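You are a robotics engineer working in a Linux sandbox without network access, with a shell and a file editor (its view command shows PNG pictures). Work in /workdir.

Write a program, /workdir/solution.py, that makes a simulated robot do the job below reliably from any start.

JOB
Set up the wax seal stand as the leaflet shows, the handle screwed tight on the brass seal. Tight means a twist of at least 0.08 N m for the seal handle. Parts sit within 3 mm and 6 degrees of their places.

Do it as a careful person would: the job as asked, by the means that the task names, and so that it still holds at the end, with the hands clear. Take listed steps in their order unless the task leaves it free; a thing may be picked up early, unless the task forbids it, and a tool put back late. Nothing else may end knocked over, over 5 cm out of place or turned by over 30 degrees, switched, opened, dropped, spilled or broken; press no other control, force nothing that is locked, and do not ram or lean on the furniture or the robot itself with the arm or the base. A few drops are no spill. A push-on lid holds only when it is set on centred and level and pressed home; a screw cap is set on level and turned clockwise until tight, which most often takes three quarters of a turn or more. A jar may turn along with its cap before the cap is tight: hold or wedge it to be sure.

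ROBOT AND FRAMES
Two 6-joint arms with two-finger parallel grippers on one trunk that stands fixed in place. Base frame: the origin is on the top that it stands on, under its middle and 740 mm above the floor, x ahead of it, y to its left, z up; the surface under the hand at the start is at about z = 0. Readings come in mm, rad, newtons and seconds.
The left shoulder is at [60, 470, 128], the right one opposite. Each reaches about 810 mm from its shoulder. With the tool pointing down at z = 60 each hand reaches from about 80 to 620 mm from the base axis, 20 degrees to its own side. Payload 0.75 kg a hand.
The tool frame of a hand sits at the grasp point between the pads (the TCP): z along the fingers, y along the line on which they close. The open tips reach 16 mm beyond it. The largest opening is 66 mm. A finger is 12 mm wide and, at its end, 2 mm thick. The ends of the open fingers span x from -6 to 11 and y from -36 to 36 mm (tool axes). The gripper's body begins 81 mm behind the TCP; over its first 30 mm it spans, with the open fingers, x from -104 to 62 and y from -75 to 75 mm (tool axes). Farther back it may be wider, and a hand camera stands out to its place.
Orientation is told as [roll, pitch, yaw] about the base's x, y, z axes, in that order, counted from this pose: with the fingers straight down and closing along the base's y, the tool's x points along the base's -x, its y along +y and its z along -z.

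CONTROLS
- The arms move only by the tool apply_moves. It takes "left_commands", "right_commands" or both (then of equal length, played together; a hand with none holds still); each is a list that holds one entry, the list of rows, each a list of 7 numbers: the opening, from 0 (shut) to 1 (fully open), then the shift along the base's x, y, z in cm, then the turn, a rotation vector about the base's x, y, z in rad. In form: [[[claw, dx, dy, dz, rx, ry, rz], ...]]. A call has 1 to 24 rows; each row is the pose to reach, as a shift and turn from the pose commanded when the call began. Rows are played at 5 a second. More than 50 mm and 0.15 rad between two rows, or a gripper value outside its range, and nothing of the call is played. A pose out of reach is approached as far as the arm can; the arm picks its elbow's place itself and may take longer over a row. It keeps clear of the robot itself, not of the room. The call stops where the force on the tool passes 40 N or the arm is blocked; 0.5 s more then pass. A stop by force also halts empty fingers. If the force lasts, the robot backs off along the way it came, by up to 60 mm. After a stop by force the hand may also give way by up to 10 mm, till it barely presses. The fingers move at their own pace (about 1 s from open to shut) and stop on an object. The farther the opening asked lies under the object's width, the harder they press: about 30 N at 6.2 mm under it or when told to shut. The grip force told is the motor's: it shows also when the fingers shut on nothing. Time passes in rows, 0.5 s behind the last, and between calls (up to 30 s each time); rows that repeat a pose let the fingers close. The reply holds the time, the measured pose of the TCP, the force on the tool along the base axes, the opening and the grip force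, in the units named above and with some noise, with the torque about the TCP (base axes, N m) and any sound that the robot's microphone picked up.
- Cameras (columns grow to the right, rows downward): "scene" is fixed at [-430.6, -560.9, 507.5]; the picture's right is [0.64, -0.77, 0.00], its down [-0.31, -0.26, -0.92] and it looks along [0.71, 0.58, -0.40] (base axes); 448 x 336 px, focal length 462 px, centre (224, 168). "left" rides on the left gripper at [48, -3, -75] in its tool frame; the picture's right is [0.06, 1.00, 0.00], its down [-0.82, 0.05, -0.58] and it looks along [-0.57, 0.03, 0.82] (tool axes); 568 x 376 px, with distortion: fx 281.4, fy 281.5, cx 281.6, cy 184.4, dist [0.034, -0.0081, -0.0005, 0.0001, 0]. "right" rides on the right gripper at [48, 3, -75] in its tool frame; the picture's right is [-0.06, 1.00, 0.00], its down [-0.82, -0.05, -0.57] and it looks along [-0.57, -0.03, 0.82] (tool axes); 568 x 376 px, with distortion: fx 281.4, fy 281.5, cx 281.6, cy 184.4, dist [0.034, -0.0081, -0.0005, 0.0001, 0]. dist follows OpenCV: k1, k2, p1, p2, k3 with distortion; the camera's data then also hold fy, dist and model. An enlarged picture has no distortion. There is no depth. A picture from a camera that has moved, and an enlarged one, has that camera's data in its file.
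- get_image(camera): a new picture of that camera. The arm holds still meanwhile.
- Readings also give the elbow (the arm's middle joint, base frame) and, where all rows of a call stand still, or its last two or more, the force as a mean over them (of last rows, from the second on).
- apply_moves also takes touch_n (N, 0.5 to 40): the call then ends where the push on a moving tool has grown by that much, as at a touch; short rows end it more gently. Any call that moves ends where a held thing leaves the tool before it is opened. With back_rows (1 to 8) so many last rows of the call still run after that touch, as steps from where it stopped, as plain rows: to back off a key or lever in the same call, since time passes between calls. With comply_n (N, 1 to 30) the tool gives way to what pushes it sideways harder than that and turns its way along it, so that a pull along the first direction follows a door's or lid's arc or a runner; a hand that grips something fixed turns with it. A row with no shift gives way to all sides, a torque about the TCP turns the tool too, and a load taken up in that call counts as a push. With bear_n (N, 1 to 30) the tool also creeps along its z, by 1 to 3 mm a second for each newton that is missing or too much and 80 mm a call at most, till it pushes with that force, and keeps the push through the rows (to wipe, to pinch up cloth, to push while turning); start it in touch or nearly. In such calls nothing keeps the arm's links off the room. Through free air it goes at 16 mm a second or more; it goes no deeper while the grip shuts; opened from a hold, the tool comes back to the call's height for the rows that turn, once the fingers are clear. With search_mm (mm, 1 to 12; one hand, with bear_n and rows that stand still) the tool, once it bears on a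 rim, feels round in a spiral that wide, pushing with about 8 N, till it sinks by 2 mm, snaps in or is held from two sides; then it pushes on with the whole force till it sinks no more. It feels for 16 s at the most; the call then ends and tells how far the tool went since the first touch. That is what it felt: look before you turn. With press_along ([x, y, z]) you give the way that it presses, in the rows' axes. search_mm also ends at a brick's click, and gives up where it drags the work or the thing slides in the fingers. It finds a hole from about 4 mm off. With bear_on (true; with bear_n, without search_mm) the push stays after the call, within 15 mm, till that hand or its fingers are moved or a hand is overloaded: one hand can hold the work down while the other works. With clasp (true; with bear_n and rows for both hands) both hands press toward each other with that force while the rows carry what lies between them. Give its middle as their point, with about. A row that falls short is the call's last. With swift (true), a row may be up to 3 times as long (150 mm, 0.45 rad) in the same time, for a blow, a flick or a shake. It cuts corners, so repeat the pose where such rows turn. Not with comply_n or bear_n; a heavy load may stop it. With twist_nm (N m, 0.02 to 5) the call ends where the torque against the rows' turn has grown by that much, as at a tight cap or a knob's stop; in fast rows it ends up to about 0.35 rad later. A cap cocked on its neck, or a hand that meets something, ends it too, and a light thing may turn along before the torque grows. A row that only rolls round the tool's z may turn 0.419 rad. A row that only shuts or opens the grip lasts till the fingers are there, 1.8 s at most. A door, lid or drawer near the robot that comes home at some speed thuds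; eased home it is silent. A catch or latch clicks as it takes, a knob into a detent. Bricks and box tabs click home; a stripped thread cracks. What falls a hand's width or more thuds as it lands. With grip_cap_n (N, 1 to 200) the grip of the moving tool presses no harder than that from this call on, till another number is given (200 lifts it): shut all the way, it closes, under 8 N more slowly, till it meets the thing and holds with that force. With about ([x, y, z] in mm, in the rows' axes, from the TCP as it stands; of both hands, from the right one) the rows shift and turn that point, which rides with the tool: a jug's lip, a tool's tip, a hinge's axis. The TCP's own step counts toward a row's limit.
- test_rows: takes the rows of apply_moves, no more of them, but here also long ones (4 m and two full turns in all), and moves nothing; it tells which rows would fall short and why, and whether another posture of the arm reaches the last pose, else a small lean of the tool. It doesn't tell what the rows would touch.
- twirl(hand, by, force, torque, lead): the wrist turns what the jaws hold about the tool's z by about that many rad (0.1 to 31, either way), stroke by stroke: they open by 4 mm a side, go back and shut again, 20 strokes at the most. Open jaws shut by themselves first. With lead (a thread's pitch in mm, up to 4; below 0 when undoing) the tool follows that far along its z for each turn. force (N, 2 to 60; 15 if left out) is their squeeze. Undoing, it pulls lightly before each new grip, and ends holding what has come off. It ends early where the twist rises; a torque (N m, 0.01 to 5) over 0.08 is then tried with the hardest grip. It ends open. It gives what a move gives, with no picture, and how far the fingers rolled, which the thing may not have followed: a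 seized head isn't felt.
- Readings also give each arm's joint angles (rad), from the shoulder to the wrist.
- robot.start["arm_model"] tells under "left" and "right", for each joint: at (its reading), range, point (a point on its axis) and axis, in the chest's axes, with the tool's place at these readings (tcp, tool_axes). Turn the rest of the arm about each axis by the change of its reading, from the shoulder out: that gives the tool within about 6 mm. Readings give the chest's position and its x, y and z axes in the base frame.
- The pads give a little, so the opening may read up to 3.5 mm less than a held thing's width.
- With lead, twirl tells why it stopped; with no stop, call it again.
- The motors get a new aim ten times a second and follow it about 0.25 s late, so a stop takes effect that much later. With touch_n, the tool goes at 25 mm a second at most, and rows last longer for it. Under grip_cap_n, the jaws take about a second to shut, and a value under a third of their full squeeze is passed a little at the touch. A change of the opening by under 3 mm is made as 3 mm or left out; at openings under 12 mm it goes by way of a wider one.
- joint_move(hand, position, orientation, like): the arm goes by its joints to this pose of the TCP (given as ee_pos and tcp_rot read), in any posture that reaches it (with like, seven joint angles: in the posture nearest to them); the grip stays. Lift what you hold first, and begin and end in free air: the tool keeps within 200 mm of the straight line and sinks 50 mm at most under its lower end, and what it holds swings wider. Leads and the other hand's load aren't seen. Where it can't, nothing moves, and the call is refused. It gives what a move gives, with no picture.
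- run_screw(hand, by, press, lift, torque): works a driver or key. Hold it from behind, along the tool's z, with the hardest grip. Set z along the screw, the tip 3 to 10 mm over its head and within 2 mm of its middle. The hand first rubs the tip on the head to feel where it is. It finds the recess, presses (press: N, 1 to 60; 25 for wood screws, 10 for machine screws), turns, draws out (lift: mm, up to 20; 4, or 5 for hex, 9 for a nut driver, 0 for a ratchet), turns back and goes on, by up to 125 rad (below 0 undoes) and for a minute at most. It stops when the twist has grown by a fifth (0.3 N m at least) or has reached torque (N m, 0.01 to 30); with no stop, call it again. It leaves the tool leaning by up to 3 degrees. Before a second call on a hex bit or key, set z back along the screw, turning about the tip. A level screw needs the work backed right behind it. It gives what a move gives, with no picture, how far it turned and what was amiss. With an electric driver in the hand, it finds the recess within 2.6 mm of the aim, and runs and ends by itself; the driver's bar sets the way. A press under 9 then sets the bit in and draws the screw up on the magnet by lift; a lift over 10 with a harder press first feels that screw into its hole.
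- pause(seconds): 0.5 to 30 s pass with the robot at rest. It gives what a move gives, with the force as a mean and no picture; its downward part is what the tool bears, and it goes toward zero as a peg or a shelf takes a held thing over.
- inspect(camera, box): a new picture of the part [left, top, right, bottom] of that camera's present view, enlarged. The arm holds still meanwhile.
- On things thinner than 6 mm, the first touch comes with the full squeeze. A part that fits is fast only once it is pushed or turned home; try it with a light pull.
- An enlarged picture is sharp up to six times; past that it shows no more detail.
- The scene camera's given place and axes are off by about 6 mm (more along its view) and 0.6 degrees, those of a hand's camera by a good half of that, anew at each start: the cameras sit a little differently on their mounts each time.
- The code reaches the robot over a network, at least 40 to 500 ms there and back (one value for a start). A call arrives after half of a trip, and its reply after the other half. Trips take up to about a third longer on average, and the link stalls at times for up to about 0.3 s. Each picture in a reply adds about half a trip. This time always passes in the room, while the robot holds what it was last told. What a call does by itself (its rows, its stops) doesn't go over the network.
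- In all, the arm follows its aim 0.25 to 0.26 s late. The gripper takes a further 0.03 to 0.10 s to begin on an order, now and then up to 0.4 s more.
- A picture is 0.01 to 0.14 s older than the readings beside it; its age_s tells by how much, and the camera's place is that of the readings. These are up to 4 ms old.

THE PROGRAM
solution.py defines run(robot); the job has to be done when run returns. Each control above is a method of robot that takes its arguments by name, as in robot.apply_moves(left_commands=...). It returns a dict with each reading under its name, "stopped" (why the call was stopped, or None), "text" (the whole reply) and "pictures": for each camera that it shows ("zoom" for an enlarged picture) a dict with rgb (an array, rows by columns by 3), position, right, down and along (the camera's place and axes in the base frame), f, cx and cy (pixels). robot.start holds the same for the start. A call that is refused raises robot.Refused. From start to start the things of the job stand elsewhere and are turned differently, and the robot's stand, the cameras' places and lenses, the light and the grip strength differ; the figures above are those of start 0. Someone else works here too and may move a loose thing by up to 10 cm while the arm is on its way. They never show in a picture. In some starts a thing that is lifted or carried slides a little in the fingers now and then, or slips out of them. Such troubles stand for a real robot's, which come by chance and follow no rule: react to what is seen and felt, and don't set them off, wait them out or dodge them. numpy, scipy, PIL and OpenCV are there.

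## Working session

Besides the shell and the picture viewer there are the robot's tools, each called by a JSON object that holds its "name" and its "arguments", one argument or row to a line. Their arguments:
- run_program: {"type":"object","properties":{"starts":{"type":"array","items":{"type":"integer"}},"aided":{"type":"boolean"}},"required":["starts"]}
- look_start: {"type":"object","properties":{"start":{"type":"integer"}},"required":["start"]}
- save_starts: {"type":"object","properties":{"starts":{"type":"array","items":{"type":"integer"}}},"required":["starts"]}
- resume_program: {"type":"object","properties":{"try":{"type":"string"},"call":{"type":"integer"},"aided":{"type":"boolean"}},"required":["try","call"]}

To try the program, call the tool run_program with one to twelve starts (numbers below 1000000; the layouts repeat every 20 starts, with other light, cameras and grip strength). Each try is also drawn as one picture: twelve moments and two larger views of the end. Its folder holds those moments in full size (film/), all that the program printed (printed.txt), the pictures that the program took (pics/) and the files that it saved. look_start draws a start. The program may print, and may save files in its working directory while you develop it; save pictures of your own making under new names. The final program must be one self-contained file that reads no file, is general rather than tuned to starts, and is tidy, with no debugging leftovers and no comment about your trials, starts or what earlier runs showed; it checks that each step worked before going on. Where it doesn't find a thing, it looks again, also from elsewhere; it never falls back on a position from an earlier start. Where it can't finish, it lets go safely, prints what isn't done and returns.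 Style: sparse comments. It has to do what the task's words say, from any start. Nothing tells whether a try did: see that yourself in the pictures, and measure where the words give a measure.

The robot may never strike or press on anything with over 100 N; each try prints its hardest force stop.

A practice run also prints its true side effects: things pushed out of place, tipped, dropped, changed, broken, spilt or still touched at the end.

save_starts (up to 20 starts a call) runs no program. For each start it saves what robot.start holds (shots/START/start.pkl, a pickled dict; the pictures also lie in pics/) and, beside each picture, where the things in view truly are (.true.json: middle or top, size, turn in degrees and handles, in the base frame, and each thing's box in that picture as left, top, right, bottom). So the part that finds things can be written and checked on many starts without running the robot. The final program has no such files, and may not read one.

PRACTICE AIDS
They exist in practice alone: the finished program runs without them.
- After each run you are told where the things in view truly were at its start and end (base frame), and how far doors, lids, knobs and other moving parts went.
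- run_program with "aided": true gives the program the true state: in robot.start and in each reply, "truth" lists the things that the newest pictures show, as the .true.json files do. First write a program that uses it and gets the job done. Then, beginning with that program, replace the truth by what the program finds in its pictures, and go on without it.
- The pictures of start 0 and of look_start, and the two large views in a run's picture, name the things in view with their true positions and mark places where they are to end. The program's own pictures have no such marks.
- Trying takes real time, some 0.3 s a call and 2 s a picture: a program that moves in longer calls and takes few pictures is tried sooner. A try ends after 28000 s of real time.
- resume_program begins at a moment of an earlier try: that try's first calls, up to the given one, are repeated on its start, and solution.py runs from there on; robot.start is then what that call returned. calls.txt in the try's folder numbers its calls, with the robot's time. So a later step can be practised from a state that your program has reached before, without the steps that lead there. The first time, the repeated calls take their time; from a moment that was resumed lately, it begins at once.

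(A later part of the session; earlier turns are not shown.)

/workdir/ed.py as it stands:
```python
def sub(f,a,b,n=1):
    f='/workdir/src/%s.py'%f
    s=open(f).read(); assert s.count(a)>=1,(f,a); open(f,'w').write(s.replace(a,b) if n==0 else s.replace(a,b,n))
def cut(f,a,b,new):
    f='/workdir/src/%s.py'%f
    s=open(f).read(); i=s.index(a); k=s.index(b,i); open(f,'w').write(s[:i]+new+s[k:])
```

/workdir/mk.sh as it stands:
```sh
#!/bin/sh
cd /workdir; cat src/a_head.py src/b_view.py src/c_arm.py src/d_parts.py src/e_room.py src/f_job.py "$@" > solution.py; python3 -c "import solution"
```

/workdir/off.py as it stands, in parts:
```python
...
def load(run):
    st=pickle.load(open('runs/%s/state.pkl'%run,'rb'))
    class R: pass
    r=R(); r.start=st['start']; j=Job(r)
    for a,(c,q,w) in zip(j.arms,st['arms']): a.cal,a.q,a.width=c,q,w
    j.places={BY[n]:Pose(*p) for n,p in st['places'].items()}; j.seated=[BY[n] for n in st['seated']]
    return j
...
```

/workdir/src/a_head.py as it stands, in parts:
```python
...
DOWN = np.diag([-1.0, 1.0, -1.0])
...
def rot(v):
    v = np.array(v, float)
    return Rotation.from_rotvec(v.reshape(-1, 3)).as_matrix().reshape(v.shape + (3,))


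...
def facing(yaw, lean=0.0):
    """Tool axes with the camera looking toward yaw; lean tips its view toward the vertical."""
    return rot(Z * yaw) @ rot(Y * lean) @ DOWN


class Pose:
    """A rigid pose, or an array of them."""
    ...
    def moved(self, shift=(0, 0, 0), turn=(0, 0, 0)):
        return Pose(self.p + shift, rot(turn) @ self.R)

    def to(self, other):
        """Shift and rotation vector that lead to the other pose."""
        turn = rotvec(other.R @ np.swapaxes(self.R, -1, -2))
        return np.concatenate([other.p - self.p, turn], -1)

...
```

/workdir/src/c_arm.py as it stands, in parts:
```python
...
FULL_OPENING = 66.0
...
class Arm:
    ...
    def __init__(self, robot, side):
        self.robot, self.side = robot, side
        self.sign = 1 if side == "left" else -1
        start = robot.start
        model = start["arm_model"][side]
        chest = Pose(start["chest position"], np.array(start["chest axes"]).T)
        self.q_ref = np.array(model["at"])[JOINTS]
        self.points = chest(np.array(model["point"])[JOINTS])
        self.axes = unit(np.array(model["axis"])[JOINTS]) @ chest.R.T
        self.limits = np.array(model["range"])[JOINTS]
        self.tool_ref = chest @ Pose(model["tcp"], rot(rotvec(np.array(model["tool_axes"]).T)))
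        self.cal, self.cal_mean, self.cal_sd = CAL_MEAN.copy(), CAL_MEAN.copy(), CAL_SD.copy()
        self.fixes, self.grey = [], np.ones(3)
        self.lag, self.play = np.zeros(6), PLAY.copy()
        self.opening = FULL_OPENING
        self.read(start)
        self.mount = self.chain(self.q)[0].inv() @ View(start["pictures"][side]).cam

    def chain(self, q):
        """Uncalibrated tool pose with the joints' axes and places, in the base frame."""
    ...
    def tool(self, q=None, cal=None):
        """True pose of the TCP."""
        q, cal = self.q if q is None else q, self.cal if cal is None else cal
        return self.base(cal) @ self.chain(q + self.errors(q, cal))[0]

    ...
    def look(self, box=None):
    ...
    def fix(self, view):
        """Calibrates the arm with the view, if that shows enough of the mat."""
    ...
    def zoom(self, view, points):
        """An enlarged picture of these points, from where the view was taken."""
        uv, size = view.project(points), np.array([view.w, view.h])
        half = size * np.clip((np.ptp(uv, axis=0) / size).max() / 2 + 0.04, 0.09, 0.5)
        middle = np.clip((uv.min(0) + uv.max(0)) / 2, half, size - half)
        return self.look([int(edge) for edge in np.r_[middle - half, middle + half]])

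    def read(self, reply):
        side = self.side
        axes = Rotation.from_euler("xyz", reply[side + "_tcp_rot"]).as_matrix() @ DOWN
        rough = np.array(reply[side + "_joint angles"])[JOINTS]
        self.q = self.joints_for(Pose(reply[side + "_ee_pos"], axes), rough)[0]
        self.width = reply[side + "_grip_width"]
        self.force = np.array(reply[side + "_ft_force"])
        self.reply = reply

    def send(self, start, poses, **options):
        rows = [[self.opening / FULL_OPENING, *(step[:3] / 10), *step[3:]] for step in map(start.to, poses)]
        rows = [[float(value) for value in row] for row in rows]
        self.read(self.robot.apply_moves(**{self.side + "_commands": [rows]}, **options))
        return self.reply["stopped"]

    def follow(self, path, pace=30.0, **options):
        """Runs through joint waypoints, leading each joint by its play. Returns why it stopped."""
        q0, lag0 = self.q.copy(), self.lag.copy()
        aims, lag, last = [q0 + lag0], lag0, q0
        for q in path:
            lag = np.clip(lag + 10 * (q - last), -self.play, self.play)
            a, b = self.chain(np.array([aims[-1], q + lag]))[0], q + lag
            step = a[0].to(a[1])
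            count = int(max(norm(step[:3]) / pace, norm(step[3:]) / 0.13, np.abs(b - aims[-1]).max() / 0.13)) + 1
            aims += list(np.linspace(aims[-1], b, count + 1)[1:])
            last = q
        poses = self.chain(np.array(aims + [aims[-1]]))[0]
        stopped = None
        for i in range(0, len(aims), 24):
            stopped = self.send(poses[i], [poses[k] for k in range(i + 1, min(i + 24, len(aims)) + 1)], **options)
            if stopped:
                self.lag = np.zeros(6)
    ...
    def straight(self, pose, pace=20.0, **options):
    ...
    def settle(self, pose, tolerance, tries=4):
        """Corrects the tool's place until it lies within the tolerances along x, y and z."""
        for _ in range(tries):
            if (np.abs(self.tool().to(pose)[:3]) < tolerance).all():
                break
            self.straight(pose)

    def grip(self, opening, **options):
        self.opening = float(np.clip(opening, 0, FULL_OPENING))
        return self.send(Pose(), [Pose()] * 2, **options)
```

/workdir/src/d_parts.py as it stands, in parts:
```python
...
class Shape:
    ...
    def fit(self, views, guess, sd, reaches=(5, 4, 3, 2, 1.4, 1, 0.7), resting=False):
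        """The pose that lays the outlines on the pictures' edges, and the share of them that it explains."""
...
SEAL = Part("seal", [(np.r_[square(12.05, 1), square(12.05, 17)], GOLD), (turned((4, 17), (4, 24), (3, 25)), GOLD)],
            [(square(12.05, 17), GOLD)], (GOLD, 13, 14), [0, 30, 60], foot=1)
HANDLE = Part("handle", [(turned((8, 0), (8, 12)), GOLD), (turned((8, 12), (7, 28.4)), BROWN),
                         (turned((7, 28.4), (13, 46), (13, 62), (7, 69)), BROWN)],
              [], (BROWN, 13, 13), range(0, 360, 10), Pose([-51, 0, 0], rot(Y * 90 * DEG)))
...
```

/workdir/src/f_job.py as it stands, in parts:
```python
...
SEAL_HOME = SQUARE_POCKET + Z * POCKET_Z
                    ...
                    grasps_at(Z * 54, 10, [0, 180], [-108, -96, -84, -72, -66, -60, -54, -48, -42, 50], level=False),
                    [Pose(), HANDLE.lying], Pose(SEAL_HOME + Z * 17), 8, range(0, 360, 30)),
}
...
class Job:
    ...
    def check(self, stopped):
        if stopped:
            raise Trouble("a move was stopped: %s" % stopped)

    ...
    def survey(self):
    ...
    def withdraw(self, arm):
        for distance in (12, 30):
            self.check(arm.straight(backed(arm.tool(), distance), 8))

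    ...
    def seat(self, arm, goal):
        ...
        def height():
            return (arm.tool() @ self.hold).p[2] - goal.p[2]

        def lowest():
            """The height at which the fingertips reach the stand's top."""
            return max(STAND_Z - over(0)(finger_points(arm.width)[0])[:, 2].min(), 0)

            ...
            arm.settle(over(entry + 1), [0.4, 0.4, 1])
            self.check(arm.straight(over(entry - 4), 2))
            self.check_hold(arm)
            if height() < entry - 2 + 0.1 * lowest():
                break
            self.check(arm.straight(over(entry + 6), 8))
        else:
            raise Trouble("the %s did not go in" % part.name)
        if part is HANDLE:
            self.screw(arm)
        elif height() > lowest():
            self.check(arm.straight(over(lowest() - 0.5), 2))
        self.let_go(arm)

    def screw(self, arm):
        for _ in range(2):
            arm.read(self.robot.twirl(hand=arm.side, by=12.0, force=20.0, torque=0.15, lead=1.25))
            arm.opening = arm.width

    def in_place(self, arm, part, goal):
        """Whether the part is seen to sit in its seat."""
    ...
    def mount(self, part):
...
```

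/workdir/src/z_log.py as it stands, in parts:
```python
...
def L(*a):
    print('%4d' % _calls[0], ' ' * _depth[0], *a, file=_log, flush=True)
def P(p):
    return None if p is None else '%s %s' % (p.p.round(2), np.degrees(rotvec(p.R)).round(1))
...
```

```bash
cd /workdir && for d in runs/019_*; do echo $d; awk '/PRE/{f=1} f' $d/log.txt | grep -Ev "straight|grip ->|  fit" | sed 's/  */ /g; s/{.hand[^}]*}//' | cut -c1-260; done
```

```text
runs/019_start2
 143 PRE [ -0.54 -68.24 105.31] [-179.3 1. -2.8] q5 -1.86 w 24.3 [-0.8 -2.6 9.2] t 183.0
 144 CALL twirl  None | fingers rolled: 2.007 strokes: 2
 144 POST 2.0 [ -2.82 -67.76 101.18] [-95.2 151. -0.7] q5 0.14 w 38.6 [0.4 1.1 3.8] t 191.3
 147 HANDLE [ 0.14 -67.91 44.71] [ -0.2 -0. -59.9] 0.6606436604657262
 148 BACK [ -3.06 -67.98 99.09] [-106.1 143.9 -0.9] q5 -0.00 w 38.6 [-1.7 -1.1 1.7] t 194.0
 154 PRE [ 0.85 -68.04 101.34] [-106.5 145. 0.1] q5 -0.03 w 38.6 [ -4.5 -10.7 -2.5] t 199.2
 155 CALL twirl  None | fingers rolled: 4.992 strokes: 3
 155 POST 7.0 [ 2.25 -68.26 101.3 ] [ 50.8 172.4 0.1] q5 1.82 w 66.0 [-1.2 -5.3 -3.6] t 230.8
 158 HANDLE [ 0.08 -67.64 43.66] [ 0. 0.1 -60. ] 0.5777148074961171
 159 BACK [ 1.09 -68.69 105.62] [ 103.6 -145.5 -1. ] q5 -0.01 w 40.0 [ -4.4 -14.7 -3.6] t 236.4
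 165 PRE [ 0.87 -68.36 98.77] [ 104.3 -146.6 0.5] q5 0.01 w 40.0 [-0.4 2.4 -1.6] t 241.6
 166 CALL twirl  None | fingers rolled: 4.992 strokes: 3
 166 POST 12.0 [ 2.91 -71.53 99.02] [ -56.4 -170.1 -0.9] q5 1.86 w 66.0 [1.6 5. 0.8] t 285.0
 169 HANDLE [ 0.35 -67.65 42.71] [ 0. 0.1 -60. ] 0.6292353733723131
 170 BACK [ 2.49 -72.47 102.88] [ 102.7 -146. -2. ] q5 -0.02 w 40.0 [ -4.7 -14.2 -2.7] t 290.8
 176 PRE [ 0.38 -67.04 101.52] [-103.4 147.2 0.5] q5 0.02 w 40.0 [ -3.7 -10.9 -3.9] t 295.9
 177 CALL twirl  None | fingers rolled: 4.398 strokes: 4
 177 POST 16.4 [ 5.39 -66.16 84.56] [-142.5 -108.4 0.8] q5 3.06 w 65.6 [-0.9 -1.4 3.1] t 362.0
 180 HANDLE [ -0.07 -67.76 41.8 ] [ 0.2 -0.1 -60. ] 0.6238191709476909
 182 BACK [ 5.04 -66.58 83.04] [ 100.9 -147. -0.5] q5 0.01 w 39.6 [0.7 1.8 4. ] t 370.0
 185 PRE [ -0.28 -67.6 98.67] [-101.8 147.9 -0. ] q5 0.04 w 39.6 [ 4.7 15. 0.9] t 372.2
 186 CALL twirl  None | fingers rolled: 4.992 strokes: 5
 186 POST 21.4 [ 2.43 -70.5 93.04] [ 57.2 170.3 1.3] q5 1.89 w 66.0 [3. 7.4 2.7] t 428.0
 189 HANDLE [ 0.09 -67.79 40.79] [ 0. 0.1 -60. ] 0.6030941397101379
 190 BACK [ 0.35 -71.49 96.64] [ 105.1 -144.9 -0.9] q5 -0.03 w 40.0 [ -4.3 -11.6 -2.3] t 433.8
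 194 PRE [ -0.13 -67.99 96.71] [-105.6 145.7 0.1] q5 -0.01 w 40.0 [ 2.8 12. -2.3] t 437.0
 195 CALL twirl  the twist at the wrist rose to the torque asked for | fingers rolled: 3.718 strokes: 4 stopped: the twist at the wrist rose to the torque asked for
 195 POST 25.1 [ 0.24 -68.25 92.42] [ 39.2 175.2 0.9] q5 1.69 w 58.8 [ 0. -2.9 -0.9] t 472.2
 198 HANDLE [ 0.22 -67.6 40.06] [ 0.1 0.1 -60. ] 0.5644283739697045
 198 let_go right
 203 in_place -> True handle miss [0.11 0.11 0.11 0.03 0.16 0.1 ]
 203 end cpu 22 {'tea light': '[111.04 65.27 7.91] [-0. 0. -0.]', 'stove': '[ 106.27 -135. 7.76] [-0. 0. 30.5]', 'spoon': '[ -0.85 239.98 21.76] [-5.1 5. 83.5]', 'seal': '[ 0.16 -67.85 22.58] [0. 0.1 0.3]', 'handle': '[ 0.28 -67.87 39.98] [ -0.1 0.2 -59.9]'}
runs/019_start9
 175 PRE [ -0.46 -69.18 101.03] [-126.8 127. -2. ] q5 -0.34 w 24.5 [0.9 4.6 6.5] t 222.5
 176 CALL twirl  None | fingers rolled: 2.007 strokes: 2
 176 POST 2.0 [ -0.66 -69.45 98.97] [ 38.2 174.8 -0.8] q5 1.66 w 38.8 [ 0.4 -1.5 1.7] t 230.8
 179 HANDLE [ -0.19 -68.53 44.34] [ 0.2 -0.2 149.6] 0.6312434109279655
 180 BACK [ -1.55 -71.01 97.67] [ 103.7 -146.8 1.5] q5 -0.01 w 38.8 [-3.2 -5.2 1.2] t 235.7
 186 PRE [ 0.38 -69.1 98.92] [ 103.4 -147.1 0.1] q5 -0.02 w 38.8 [-1. -2.3 -6.7] t 240.8
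 187 CALL twirl  None | fingers rolled: 4.992 strokes: 5
 187 POST 7.0 [ 1.99 -63.88 100.04] [ 53.6 171.5 1.7] q5 1.82 w 65.4 [1. 2. 3.7] t 298.6
 190 HANDLE [ 0. -68.62 43.57] [ 0.1 -0.1 149.6] 0.5752340328691229
 191 BACK [ 2.29 -66.86 98.54] [-102.5 147.7 0. ] q5 -0.01 w 40.6 [ -4.6 -11.9 -2.4] t 304.3
 197 PRE [ -0.32 -69.16 99.69] [ 102.3 -147.7 0.3] q5 -0.00 w 40.6 [-1.8 -3. -7.7] t 309.4
 198 CALL twirl  None | fingers rolled: 4.992 strokes: 3
 198 POST 12.0 [ 3.91 -69.94 87.15] [ -56.3 -170.4 -3.4] q5 1.83 w 66.0 [1.7 5.1 1.6] t 355.1
 201 HANDLE [ -0.47 -68.26 42.54] [ 0.2 -0.1 149.7] 0.6283770545525673
 202 BACK [ 2.67 -72.48 89.85] [ 100.6 -148.6 -3.4] q5 -0.03 w 40.0 [ -5.7 -14.2 -2.4] t 360.8
 208 PRE [ 0.25 -67.41 98.86] [-100.7 148.8 0.5] q5 0.02 w 40.0 [1. 5. 1.2] t 365.9
 209 CALL twirl  None | fingers rolled: 4.992 strokes: 3
 209 POST 17.0 [ 2.07 -71.01 75.3 ] [ -99.2 -148.4 -3.1] q5 2.36 w 66.0 [1.4 3.7 0.1] t 415.8
 212 HANDLE [ -0.26 -68.16 41.63] [ -0.1 -0.2 149.7] 0.6757772414352327
 213 BACK [ 1.25 -73.31 78.49] [ 100.3 -148.9 -2.6] q5 -0.01 w 40.0 [ -3.1 -12.1 -1.6] t 422.3
 219 PRE [ -1.43 -69.7 95.79] [ 100.2 -148.9 0.6] q5 0.03 w 40.0 [-0.9 -2.7 -8.1] t 427.6
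 220 CALL twirl  None | fingers rolled: 4.992 strokes: 4
 220 POST 22.0 [ 0.16 -70.55 70.48] [-118. -134.3 -2.1] q5 2.64 w 65.7 [1.7 6.8 1. ] t 488.0
 223 HANDLE [ -0.26 -68.34 40.71] [ -0.1 -0.3 149.7] 0.7080473754073946
 224 BACK [ 0.52 -73.05 73.74] [ 100.6 -148.3 -1.6] q5 -0.01 w 39.7 [-2.2 -8. 0.4] t 494.7
 230 PRE [ -1.57 -70.61 97.27] [ 101.3 -148.5 -0.3] q5 0.01 w 39.7 [ -4.6 -13.3 -3.4] t 500.1
 231 CALL twirl  the twist at the wrist rose to the torque asked for | fingers rolled: 3.037 strokes: 4 stopped: the twist at the wrist rose to the torque asked for
 231 POST 25.0 [ 3.26 -66.05 79.73] [ -77.3 -161.5 0.3] q5 2.08 w 65.7 [ 0.2 0.1 -1.2] t 562.5
 234 HANDLE [ -0.37 -68.6 39.94] [ -0. -0.2 149.7] 0.5849619227554528
 234 let_go right
 239 in_place -> True handle miss [-0.45 0.1 0.05 0.07 0.2 0.12]
 239 end cpu 28 {'tea light': '[ 95.19 216.13 8. ] [ 0. -0. -1.7]', 'stove': '[136.37 -28.69 7.81] [-0. -0. 89.3]', 'spoon': '[-15.13 150.94 21.37] [ -5.1 1.2 103.1]', 'handle': '[ -0.51 -68.44 39.94] [ 0.3 -0. 149.8]', 'seal': '[ -0.13 -68.22 22.36] [ 0. 0. -
```

```bash
cd /workdir && python3 - <<'E'
import pickle,glob
for s in range(0,20,3):
    d=pickle.load(open('shots/%d/start.pkl'%s,'rb')); print(s,d['left_tcp_rot'],d['right_tcp_rot'],d['left_ee_pos'])
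E
cat > src/dev_roll.py <<'E'


def _run(self):
    def roll(arm, R, tag):
        for turn in (1.2, -2.4, 2.4, -1.2):
            n = int(abs(turn) / .4) + 1; q = arm.q.copy(); p = arm.chain(q)[0].p
            s = arm.send(Pose(), [Pose(R=rot(R[:, 2] * turn * k / n)) for k in range(1, n + 1)] + [Pose(R=rot(R[:, 2] * turn))])
            L('ROLL', tag, np.degrees(arm.q - q), arm.chain(arm.q)[0].p - p, s or '', arm.reply['time_s'])
    a, b = self.arms
    roll(a, DOWN, 'down'); roll(b, DOWN, 'down')
    roll(a, a.chain(a.q)[0].R, 'meas'); roll(b, b.chain(b.q)[0].R, 'meas')
    for arm in self.arms:
        t = arm.chain(arm.q)[0]; e = Rotation.from_matrix(t.R @ DOWN).as_euler('xyz') + [.1, -.1, .3]
        r = self.robot.joint_move(hand=arm.side, position=[float(v) for v in t.p], orientation=[float(v) for v in e], like=arm.reply[arm.side + '_joint angles'])
        arm.read(r); R = Rotation.from_euler('xyz', e).as_matrix() @ DOWN
        L('JM', Pose(t.p, R).to(arm.chain(arm.q)[0]) * [1, 1, 1, 57, 57, 57], r['time_s'])
        roll(arm, R, 'jm')
        s = arm.send(Pose(), [Pose([0, 0, 3 * k]) for k in range(1, 6)] + [Pose([0, 3 * k * arm.sign, 15]) for k in range(1, 6)], touch_n=.5)
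        L('STOP', s)
        roll(arm, arm.chain(arm.q)[0].R, 'stop')
Job.run = _run
E
./mk.sh src/z_log.py src/dev_roll.py
```

```text
0 [0.012, 0.009, -0.002] [-0.007, 0.007, 0.002] [351.9, 40.5, 224.5]
3 [0.01, 0.007, 0.0] [-0.007, 0.007, 0.002] [341.3, 96.3, 264.1]
6 [0.004, 0.007, 0.0] [-0.014, 0.009, 0.004] [292.2, 343.1, 323.2]
9 [0.009, 0.005, 0.0] [-0.007, 0.009, 0.0] [280.9, 73.6, 278.9]
12 [0.009, 0.007, 0.0] [-0.009, 0.007, 0.002] [324.1, 144.8, 267.8]
15 [0.01, 0.007, 0.0] [-0.009, 0.005, 0.0] [334.6, 117.3, 225.4]
18 [0.002, 0.009, 0.0] [-0.004, 0.009, 0.002] [396.1, 469.6, 222.0]
```

{"name": "run_program", "arguments": {
  "starts": [2]
}}

```text
start 2: the program ran to its end; ended at 58 s after 36 calls; force stops 0; side effects: none; picture: runs/020_start2/film.png
truly, at the start (base frame, mm): tea light middle [306.0, 90.0, 15.0], turned 148.0 degrees; wax stove middle [301.0, -110.0, 35.0], turned 121.0 degrees; melting spoon middle [155.0, 246.0, 15.0], turned 25.0 degrees; brass seal middle [107.0, -220.0, 21.0], turned 28.0 degrees; seal handle middle [276.0, -206.0, 20.0], turned 94.0 degrees; wax seal stand leaflet middle [484.0, 8.0, 133.0], turned -94.0 degrees; marble stand middle [195.0, 25.0, 47.0], turned -90.0 degrees; wax seal board middle [215.0, 25.0, 10.0], turned -90.0 degrees; jute twine middle [530.0, -405.0, 37.0], turned 90.0 degrees
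truly, at the end (base frame, mm): tea light middle [306.0, 90.0, 15.0], turned 148.0 degrees; wax stove middle [301.0, -110.0, 35.0], turned 121.0 degrees; melting spoon middle [155.0, 246.0, 15.0], turned 25.0 degrees; brass seal middle [107.0, -220.0, 21.0], turned 28.0 degrees; seal handle middle [276.0, -206.0, 20.0], turned 94.0 degrees; wax seal stand leaflet middle [484.0, 8.0, 133.0], turned -94.0 degrees; marble stand middle [195.0, 25.0, 47.0], turned -90.0 degrees; wax seal board middle [215.0, 25.0, 10.0], turned -90.0 degrees; jute twine middle [530.0, -405.0, 37.0], turned 90.0 degrees
```

```bash
cd /workdir && cat runs/020_*/log.txt | sed 's/  */ /g' | cut -c1-200
```

```text
 1 ROLL down [ -0.09 -0.05 -0.17 0.43 0.4 -68.79] [-1.2 0.4 1.3] 1.4
 2 ROLL down [ 0.14 0.08 -0.43 -0.76 0.28 137.35] [1.1 0.8 1.5] 3.3
 3 ROLL down [ -0.01 0.04 0.31 0.46 -0.3 -137.24] [-0.9 -1.3 -1.9] 5.3
 4 ROLL down [-0.08 -0.09 0.38 -0.24 -0.53 68.27] [ 1.7 0.3 -1.2] 6.7
 5 ROLL down [ 0.12 -0.07 0.03 -0.39 0.03 68.81] [ 0. -0.7 0.3] 8.1
 6 ROLL down [ -0.33 -0.01 -0.01 0.81 -0.02 -137.69] [-0.3 0.7 0.1] 10.1
 7 ROLL down [ 0.39 0.12 -0.16 -0.88 0.22 137.64] [ 0.2 -0.5 0. ] 12.0
 8 ROLL down [ -0.08 -0.07 0.09 0.45 0. -68.77] [-0.9 0.6 0. ] 13.4
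 9 ROLL meas [ -0.21 0.07 -1.02 1.07 1.27 -68.12] [-2.6 0.5 4.6] 14.8
 10 ROLL meas [ 0.6 0.21 -0.36 -2.12 0.25 137.17] [1.7 1. 0. ] 16.9
 11 ROLL meas [ -0.65 0.19 -0.26 2.36 0.21 -137.27] [-1.7 -1.6 -0.3] 18.8
 12 ROLL meas [ 0.19 -0.07 1.22 -1.14 -1.46 68.4 ] [ 3.1 -0.4 -5.7] 20.2
 13 ROLL meas [ 0.41 0.01 -0.13 -1.09 0.34 69.07] [-0. -1.3 0.7] 21.6
 14 ROLL meas [ -1.15 0.08 -0.2 2.27 0.24 -138.04] [-0. 0.2 0.5] 23.7
 15 ROLL meas [ 1.17 0.01 -0.11 -2.38 0.02 137.99] [ 0.4 -0.2 0.5] 25.6
 16 ROLL meas [ -0.35 -0.05 0.3 1.02 -0.8 -68.83] [ 0.6 2.1 -1.3] 27.0
 17 CALL joint_move {'hand': 'left', 'position': [348.6001746055435, 70.20047781989334, 222.6002249878984], 'orientation': [0.1159991549708688, -0.0880010164387243, 0.29499970440249473], 'like': [0.94
 17 JM [ 0.4 0.3 -6.8 0.48 0.56 -0.46] 28.0
 18 ROLL jm [ 0.04 0.21 -0.35 -0.06 0.34 -67.71] [-0.2 -0.1 0. ] 29.4
 19 ROLL jm [ 0.05 0.35 -0.35 -0.18 0.07 136.71] [ 0.6 -0.7 -1.3] 31.4
 20 ROLL jm [ -0.01 -0.05 0.33 0.19 -0.2 -136.76] [-0.4 -0.3 -1.3] 33.5
 21 ROLL jm [-0.01 0.07 -0.55 -0.03 0.54 67.89] [-0.3 0.6 2.2] 34.9
 22 CALL apply_moves {'touch_n': 0.5} stopped in row 3 (left hand): the force on the tool changed by as much as was asked; the commanded pose now lies on the row's line, as far along as the tool got |
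 22 STOP stopped in row 3 (left hand): the force on the tool changed by as much as was asked; the commanded pose now lies on the row's line, as far along as the tool got
 23 ROLL stop [ -0.12 0.49 -1.64 0.68 1.48 -68.28] [-1.7 0. 3.7] 37.3
 24 ROLL stop [ 0.3 0.59 -0.88 -1.44 0.61 136.75] [ 1.8 0.7 -0.2] 39.3
 25 ROLL stop [ -0.27 -0.06 0.15 1.38 -0.13 -136.91] [-1.6 -1.3 -0.7] 41.3
 26 ROLL stop [-0.04 0.17 0.96 -0.45 -1.11 68.18] [ 2.8 -0.6 -6.2] 42.6
 27 CALL joint_move {'hand': 'right', 'position': [361.5997768731067, -210.09999398895124, 227.09990246009554], 'orientation': [0.08999903550709062, -0.0949985617136512, 0.30000019378132897], 'like': 
 27 JM [ 1.6 2. -13.3 -1.66 1.69 0.15] 43.7
 28 ROLL jm [-0.11 -0.25 0.4 0.3 -0.41 68.21] [-0.5 -0.2 -0.3] 45.0
 29 ROLL jm [ -0. -0.08 0.12 -0.14 -0.14 -136.74] [ 0.2 -0.2 -0.1] 47.0
 30 ROLL jm [ 0.02 -0.09 0.05 0.01 -0.03 136.94] [-0.2 -0.2 0.4] 49.1
 31 ROLL jm [ 0.01 -0.07 0.07 0. -0.07 -68.44] [-0.1 0.1 0.1] 50.5
 32 CALL apply_moves {'touch_n': 0.5} stopped in row 2 (right hand): the force on the tool changed by as much as was asked; the commanded pose now lies on the row's line, as far along as the tool got 
 32 STOP stopped in row 2 (right hand): the force on the tool changed by as much as was asked; the commanded pose now lies on the row's line, as far along as the tool got
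 33 ROLL stop [ 0.67 0.07 0.22 -1.69 0.21 69.46] [-0.5 -2. -2. ] 52.9
 34 ROLL stop [ -1.49 -0.01 -0.03 3.18 0.26 -138.81] [-0.9 0.4 0.7] 54.8
 35 ROLL stop [ 1.49 -0. 0. -3.19 0.01 139.03] [ 0.3 -1. -0.5] 56.8
 36 ROLL stop [ -0.64 -0.02 0.44 1.58 -1.17 -69.79] [ 1.3 2.5 -1.8] 58.2
 36 end cpu 0 {}
```

```bash
cd /workdir && python3 - <<'E'
from ed import *
sub('c_arm','''        self.opening = FULL_OPENING
        self.read(start)
''','''        self.opening, self.spindle = FULL_OPENING, -Z
        self.read(start)
''')
sub('c_arm','''        self.force = np.array(reply[side + "_ft_force"])
''','''        self.force, self.twist = np.array(reply[side + "_ft_force"]), reply[side + "_torque"][2]
''')
sub('c_arm','''        self.read(self.robot.apply_moves(**{self.side + "_commands": [rows]}, **options))
        return self.reply["stopped"]
''','''        self.read(self.robot.apply_moves(**{self.side + "_commands": [rows]}, **options))
        self.spindle = rot(rows[-1][4:]) @ self.spindle
        return self.reply["stopped"]

    def anchor(self):
        """Commands a known pose, so that `spindle` is the very axis about which only the wrist turns."""
        pose = self.chain(self.q)[0].moved(8 * Z)
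        angles = Rotation.from_matrix(pose.R @ DOWN).as_euler("xyz")
        self.read(self.robot.joint_move(hand=self.side, position=pose.p.tolist(), orientation=angles.tolist(),
                                        like=self.reply[self.side + "_joint angles"]))
        self.spindle, self.lag = pose.R[:, 2], np.zeros(6)
        return self.reply["stopped"]

    def roll(self, turn, step=0.25, **options):
        """Turns the wrist alone; seen from above, a positive turn is clockwise."""
        turns = np.linspace(0, turn, int(abs(turn) / step) + 2)[1:]
        self.lag[5] = np.sign(turn) * self.play[5]
        return self.send(Pose(), [Pose(R=rot(self.spindle * a)) for a in [*turns, turn, turn]], **options)
''')
sub('f_job','Pose(SEAL_HOME + Z * 17), 8,','Pose(SEAL_HOME + Z * 22), 3,')
sub('f_job','''        if part is HANDLE:
            self.screw(arm)
        elif height() > lowest():
            self.check(arm.straight(over(lowest() - 0.5), 2))
''','''        if part is HANDLE:
            goal = goal.moved(turn=-Z * np.clip(arm.limits[5, 1] - 0.2 - arm.q[5], 0, 0.8))
            self.check(arm.straight(over(-0.5)))
        elif height() > lowest():
            self.check(arm.straight(over(lowest() - 0.5), 2))
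''')
E
cat > src/dev_twist.py <<'E'


def _tighten(self):
    arm = self.carrier
    def st(tag): L(tag, P(arm.tool()), 'q5 %.3f w %.1f' % (arm.q[5], arm.width), arm.force, arm.twist, 't', arm.reply['time_s'])
    def over(height):
        R = arm.tool().R
        return Pose(self.places[HANDLE].p + Z * height, facing(np.arctan2(-R[1, 0], -R[0, 0])))
    arm.grip(38)
    self.check(arm.straight(over(115)))
    self.check(arm.anchor())
    self.check(arm.roll(-1.25 - arm.q[5], .35))
    for h in (100, 80, 65):
        self.check(arm.straight(over(h), 10))
    for k in range(14):
        st('BACK')
        view = arm.fix(arm.look())
        views = [view, arm.zoom(view, self.places[HANDLE](HANDLE.points))]
        handle, share = HANDLE.fit(views, self.places[HANDLE], [2, 2, 2, .03, .03, .01], (3, 2, 1.4, 1, .7, .5))
        self.places[HANDLE] = handle
        L('HANDLE', P(handle), '%.2f' % share)
        if k == 0: arm.straight(over(57))
        arm.settle(over(57), [.5, .5, 2])
        st('PRE')
        arm.grip(0)
        st('GRIP')
        left = (handle.p[2] - 40) / 1.25 * 2 * np.pi
        if left > 1.6:
            arm.roll(min(2.5, left - 1)); st('POST')
        else:
            q0 = arm.q[5]
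            for i in range(1, 45):
                arm.roll(.05)
                L('TX', '%.3f %.4f' % (arm.q[5] - q0, i * .05 - arm.q[5] + q0), arm.twist, arm.tool().p, arm.force)
                if arm.twist > .27: break
            for i in range(3):
                arm.read(self.robot.pause(seconds=1.0)); L('TP', '%.4f' % (arm.q[5] - q0), arm.twist)
            arm.grip(38); st('OPEN')
            break
        arm.grip(38)
        arm.roll(-1.25 - arm.q[5], .35)
    self.withdraw(arm)
    self.in_place(arm, HANDLE, Pose(SEAL_HOME + Z * 17))
def _run(self):
    self.survey()
    self.mount(SEAL)
    self.mount(HANDLE)
    _tighten(self)
Job.run = _run
E
./mk.sh src/z_log.py src/dev_twist.py
```

```text
(no output)
```

{"name": "run_program", "arguments": {
  "starts": [2,9]
}}

```text
start 2: the program ran to its end; ended at 369 s after 289 calls; force stops 0; side effects: none; picture: runs/021_start2/film.png
truly, at the start (base frame, mm): tea light middle [306.0, 90.0, 15.0], turned 148.0 degrees; wax stove middle [301.0, -110.0, 35.0], turned 121.0 degrees; melting spoon middle [155.0, 246.0, 15.0], turned 25.0 degrees; brass seal middle [107.0, -220.0, 21.0], turned 28.0 degrees; seal handle middle [276.0, -206.0, 20.0], turned 94.0 degrees; wax seal stand leaflet middle [484.0, 8.0, 133.0], turned -94.0 degrees; marble stand middle [195.0, 25.0, 47.0], turned -90.0 degrees; wax seal board middle [215.0, 25.0, 10.0], turned -90.0 degrees; jute twine middle [530.0, -405.0, 37.0], turned 90.0 degrees
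truly, at the end (base frame, mm): tea light middle [306.0, 90.0, 15.0], turned 148.0 degrees; wax stove middle [301.0, -110.0, 35.0], turned 121.0 degrees; melting spoon middle [155.0, 246.0, 15.0], turned 25.0 degrees; brass seal middle [194.0, -43.0, 36.0], turned 0.0 degrees; seal handle middle [194.0, -43.0, 75.0], turned 109.0 degrees; marble stand middle [195.0, 25.0, 47.0], turned -90.0 degrees; wax seal board middle [215.0, 25.0, 10.0], turned -90.0 degrees; wax seal stand leaflet middle [484.0, 8.0, 133.0], turned -94.0 degrees; ribbon dispenser board middle [215.0, 25.0, -272.0], turned -90.0 degrees

start 9: the program ran to its end; ended at 422 s after 346 calls; force stops 0; side effects: none; picture: runs/021_start9/film.png
truly, at the start (base frame, mm): tea light middle [290.0, 191.0, 15.0], turned 78.0 degrees; wax stove middle [331.0, -54.0, 35.0], turned -1.0 degrees; melting spoon middle [170.0, 168.0, 15.0], turned -77.0 degrees; brass seal middle [192.0, -243.0, 21.0], turned 115.0 degrees; seal handle middle [264.0, -268.0, 20.0], turned 0.0 degrees; marble stand middle [195.0, -25.0, 47.0], turned -90.0 degrees; wax seal stand leaflet middle [499.0, 14.0, 133.0], turned -85.0 degrees; wax seal board middle [215.0, -25.0, 10.0], turned -90.0 degrees; jute twine middle [530.0, -455.0, 37.0], turned 90.0 degrees
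truly, at the end (base frame, mm): tea light middle [290.0, 191.0, 15.0], turned 78.0 degrees; wax stove middle [331.0, -54.0, 35.0], turned -1.0 degrees; melting spoon middle [170.0, 168.0, 15.0], turned -77.0 degrees; brass seal middle [195.0, -93.0, 36.0], turned 89.0 degrees; seal handle middle [195.0, -93.0, 75.0], turned -32.0 degrees; marble stand middle [195.0, -25.0, 47.0], turned -90.0 degrees; wax seal board middle [215.0, -25.0, 10.0], turned -90.0 degrees; envelope pack middle [520.0, 465.0, 10.0], turned -83.0 degrees; wax seal stand leaflet middle [499.0, 14.0, 133.0], turned -85.0 degrees
```

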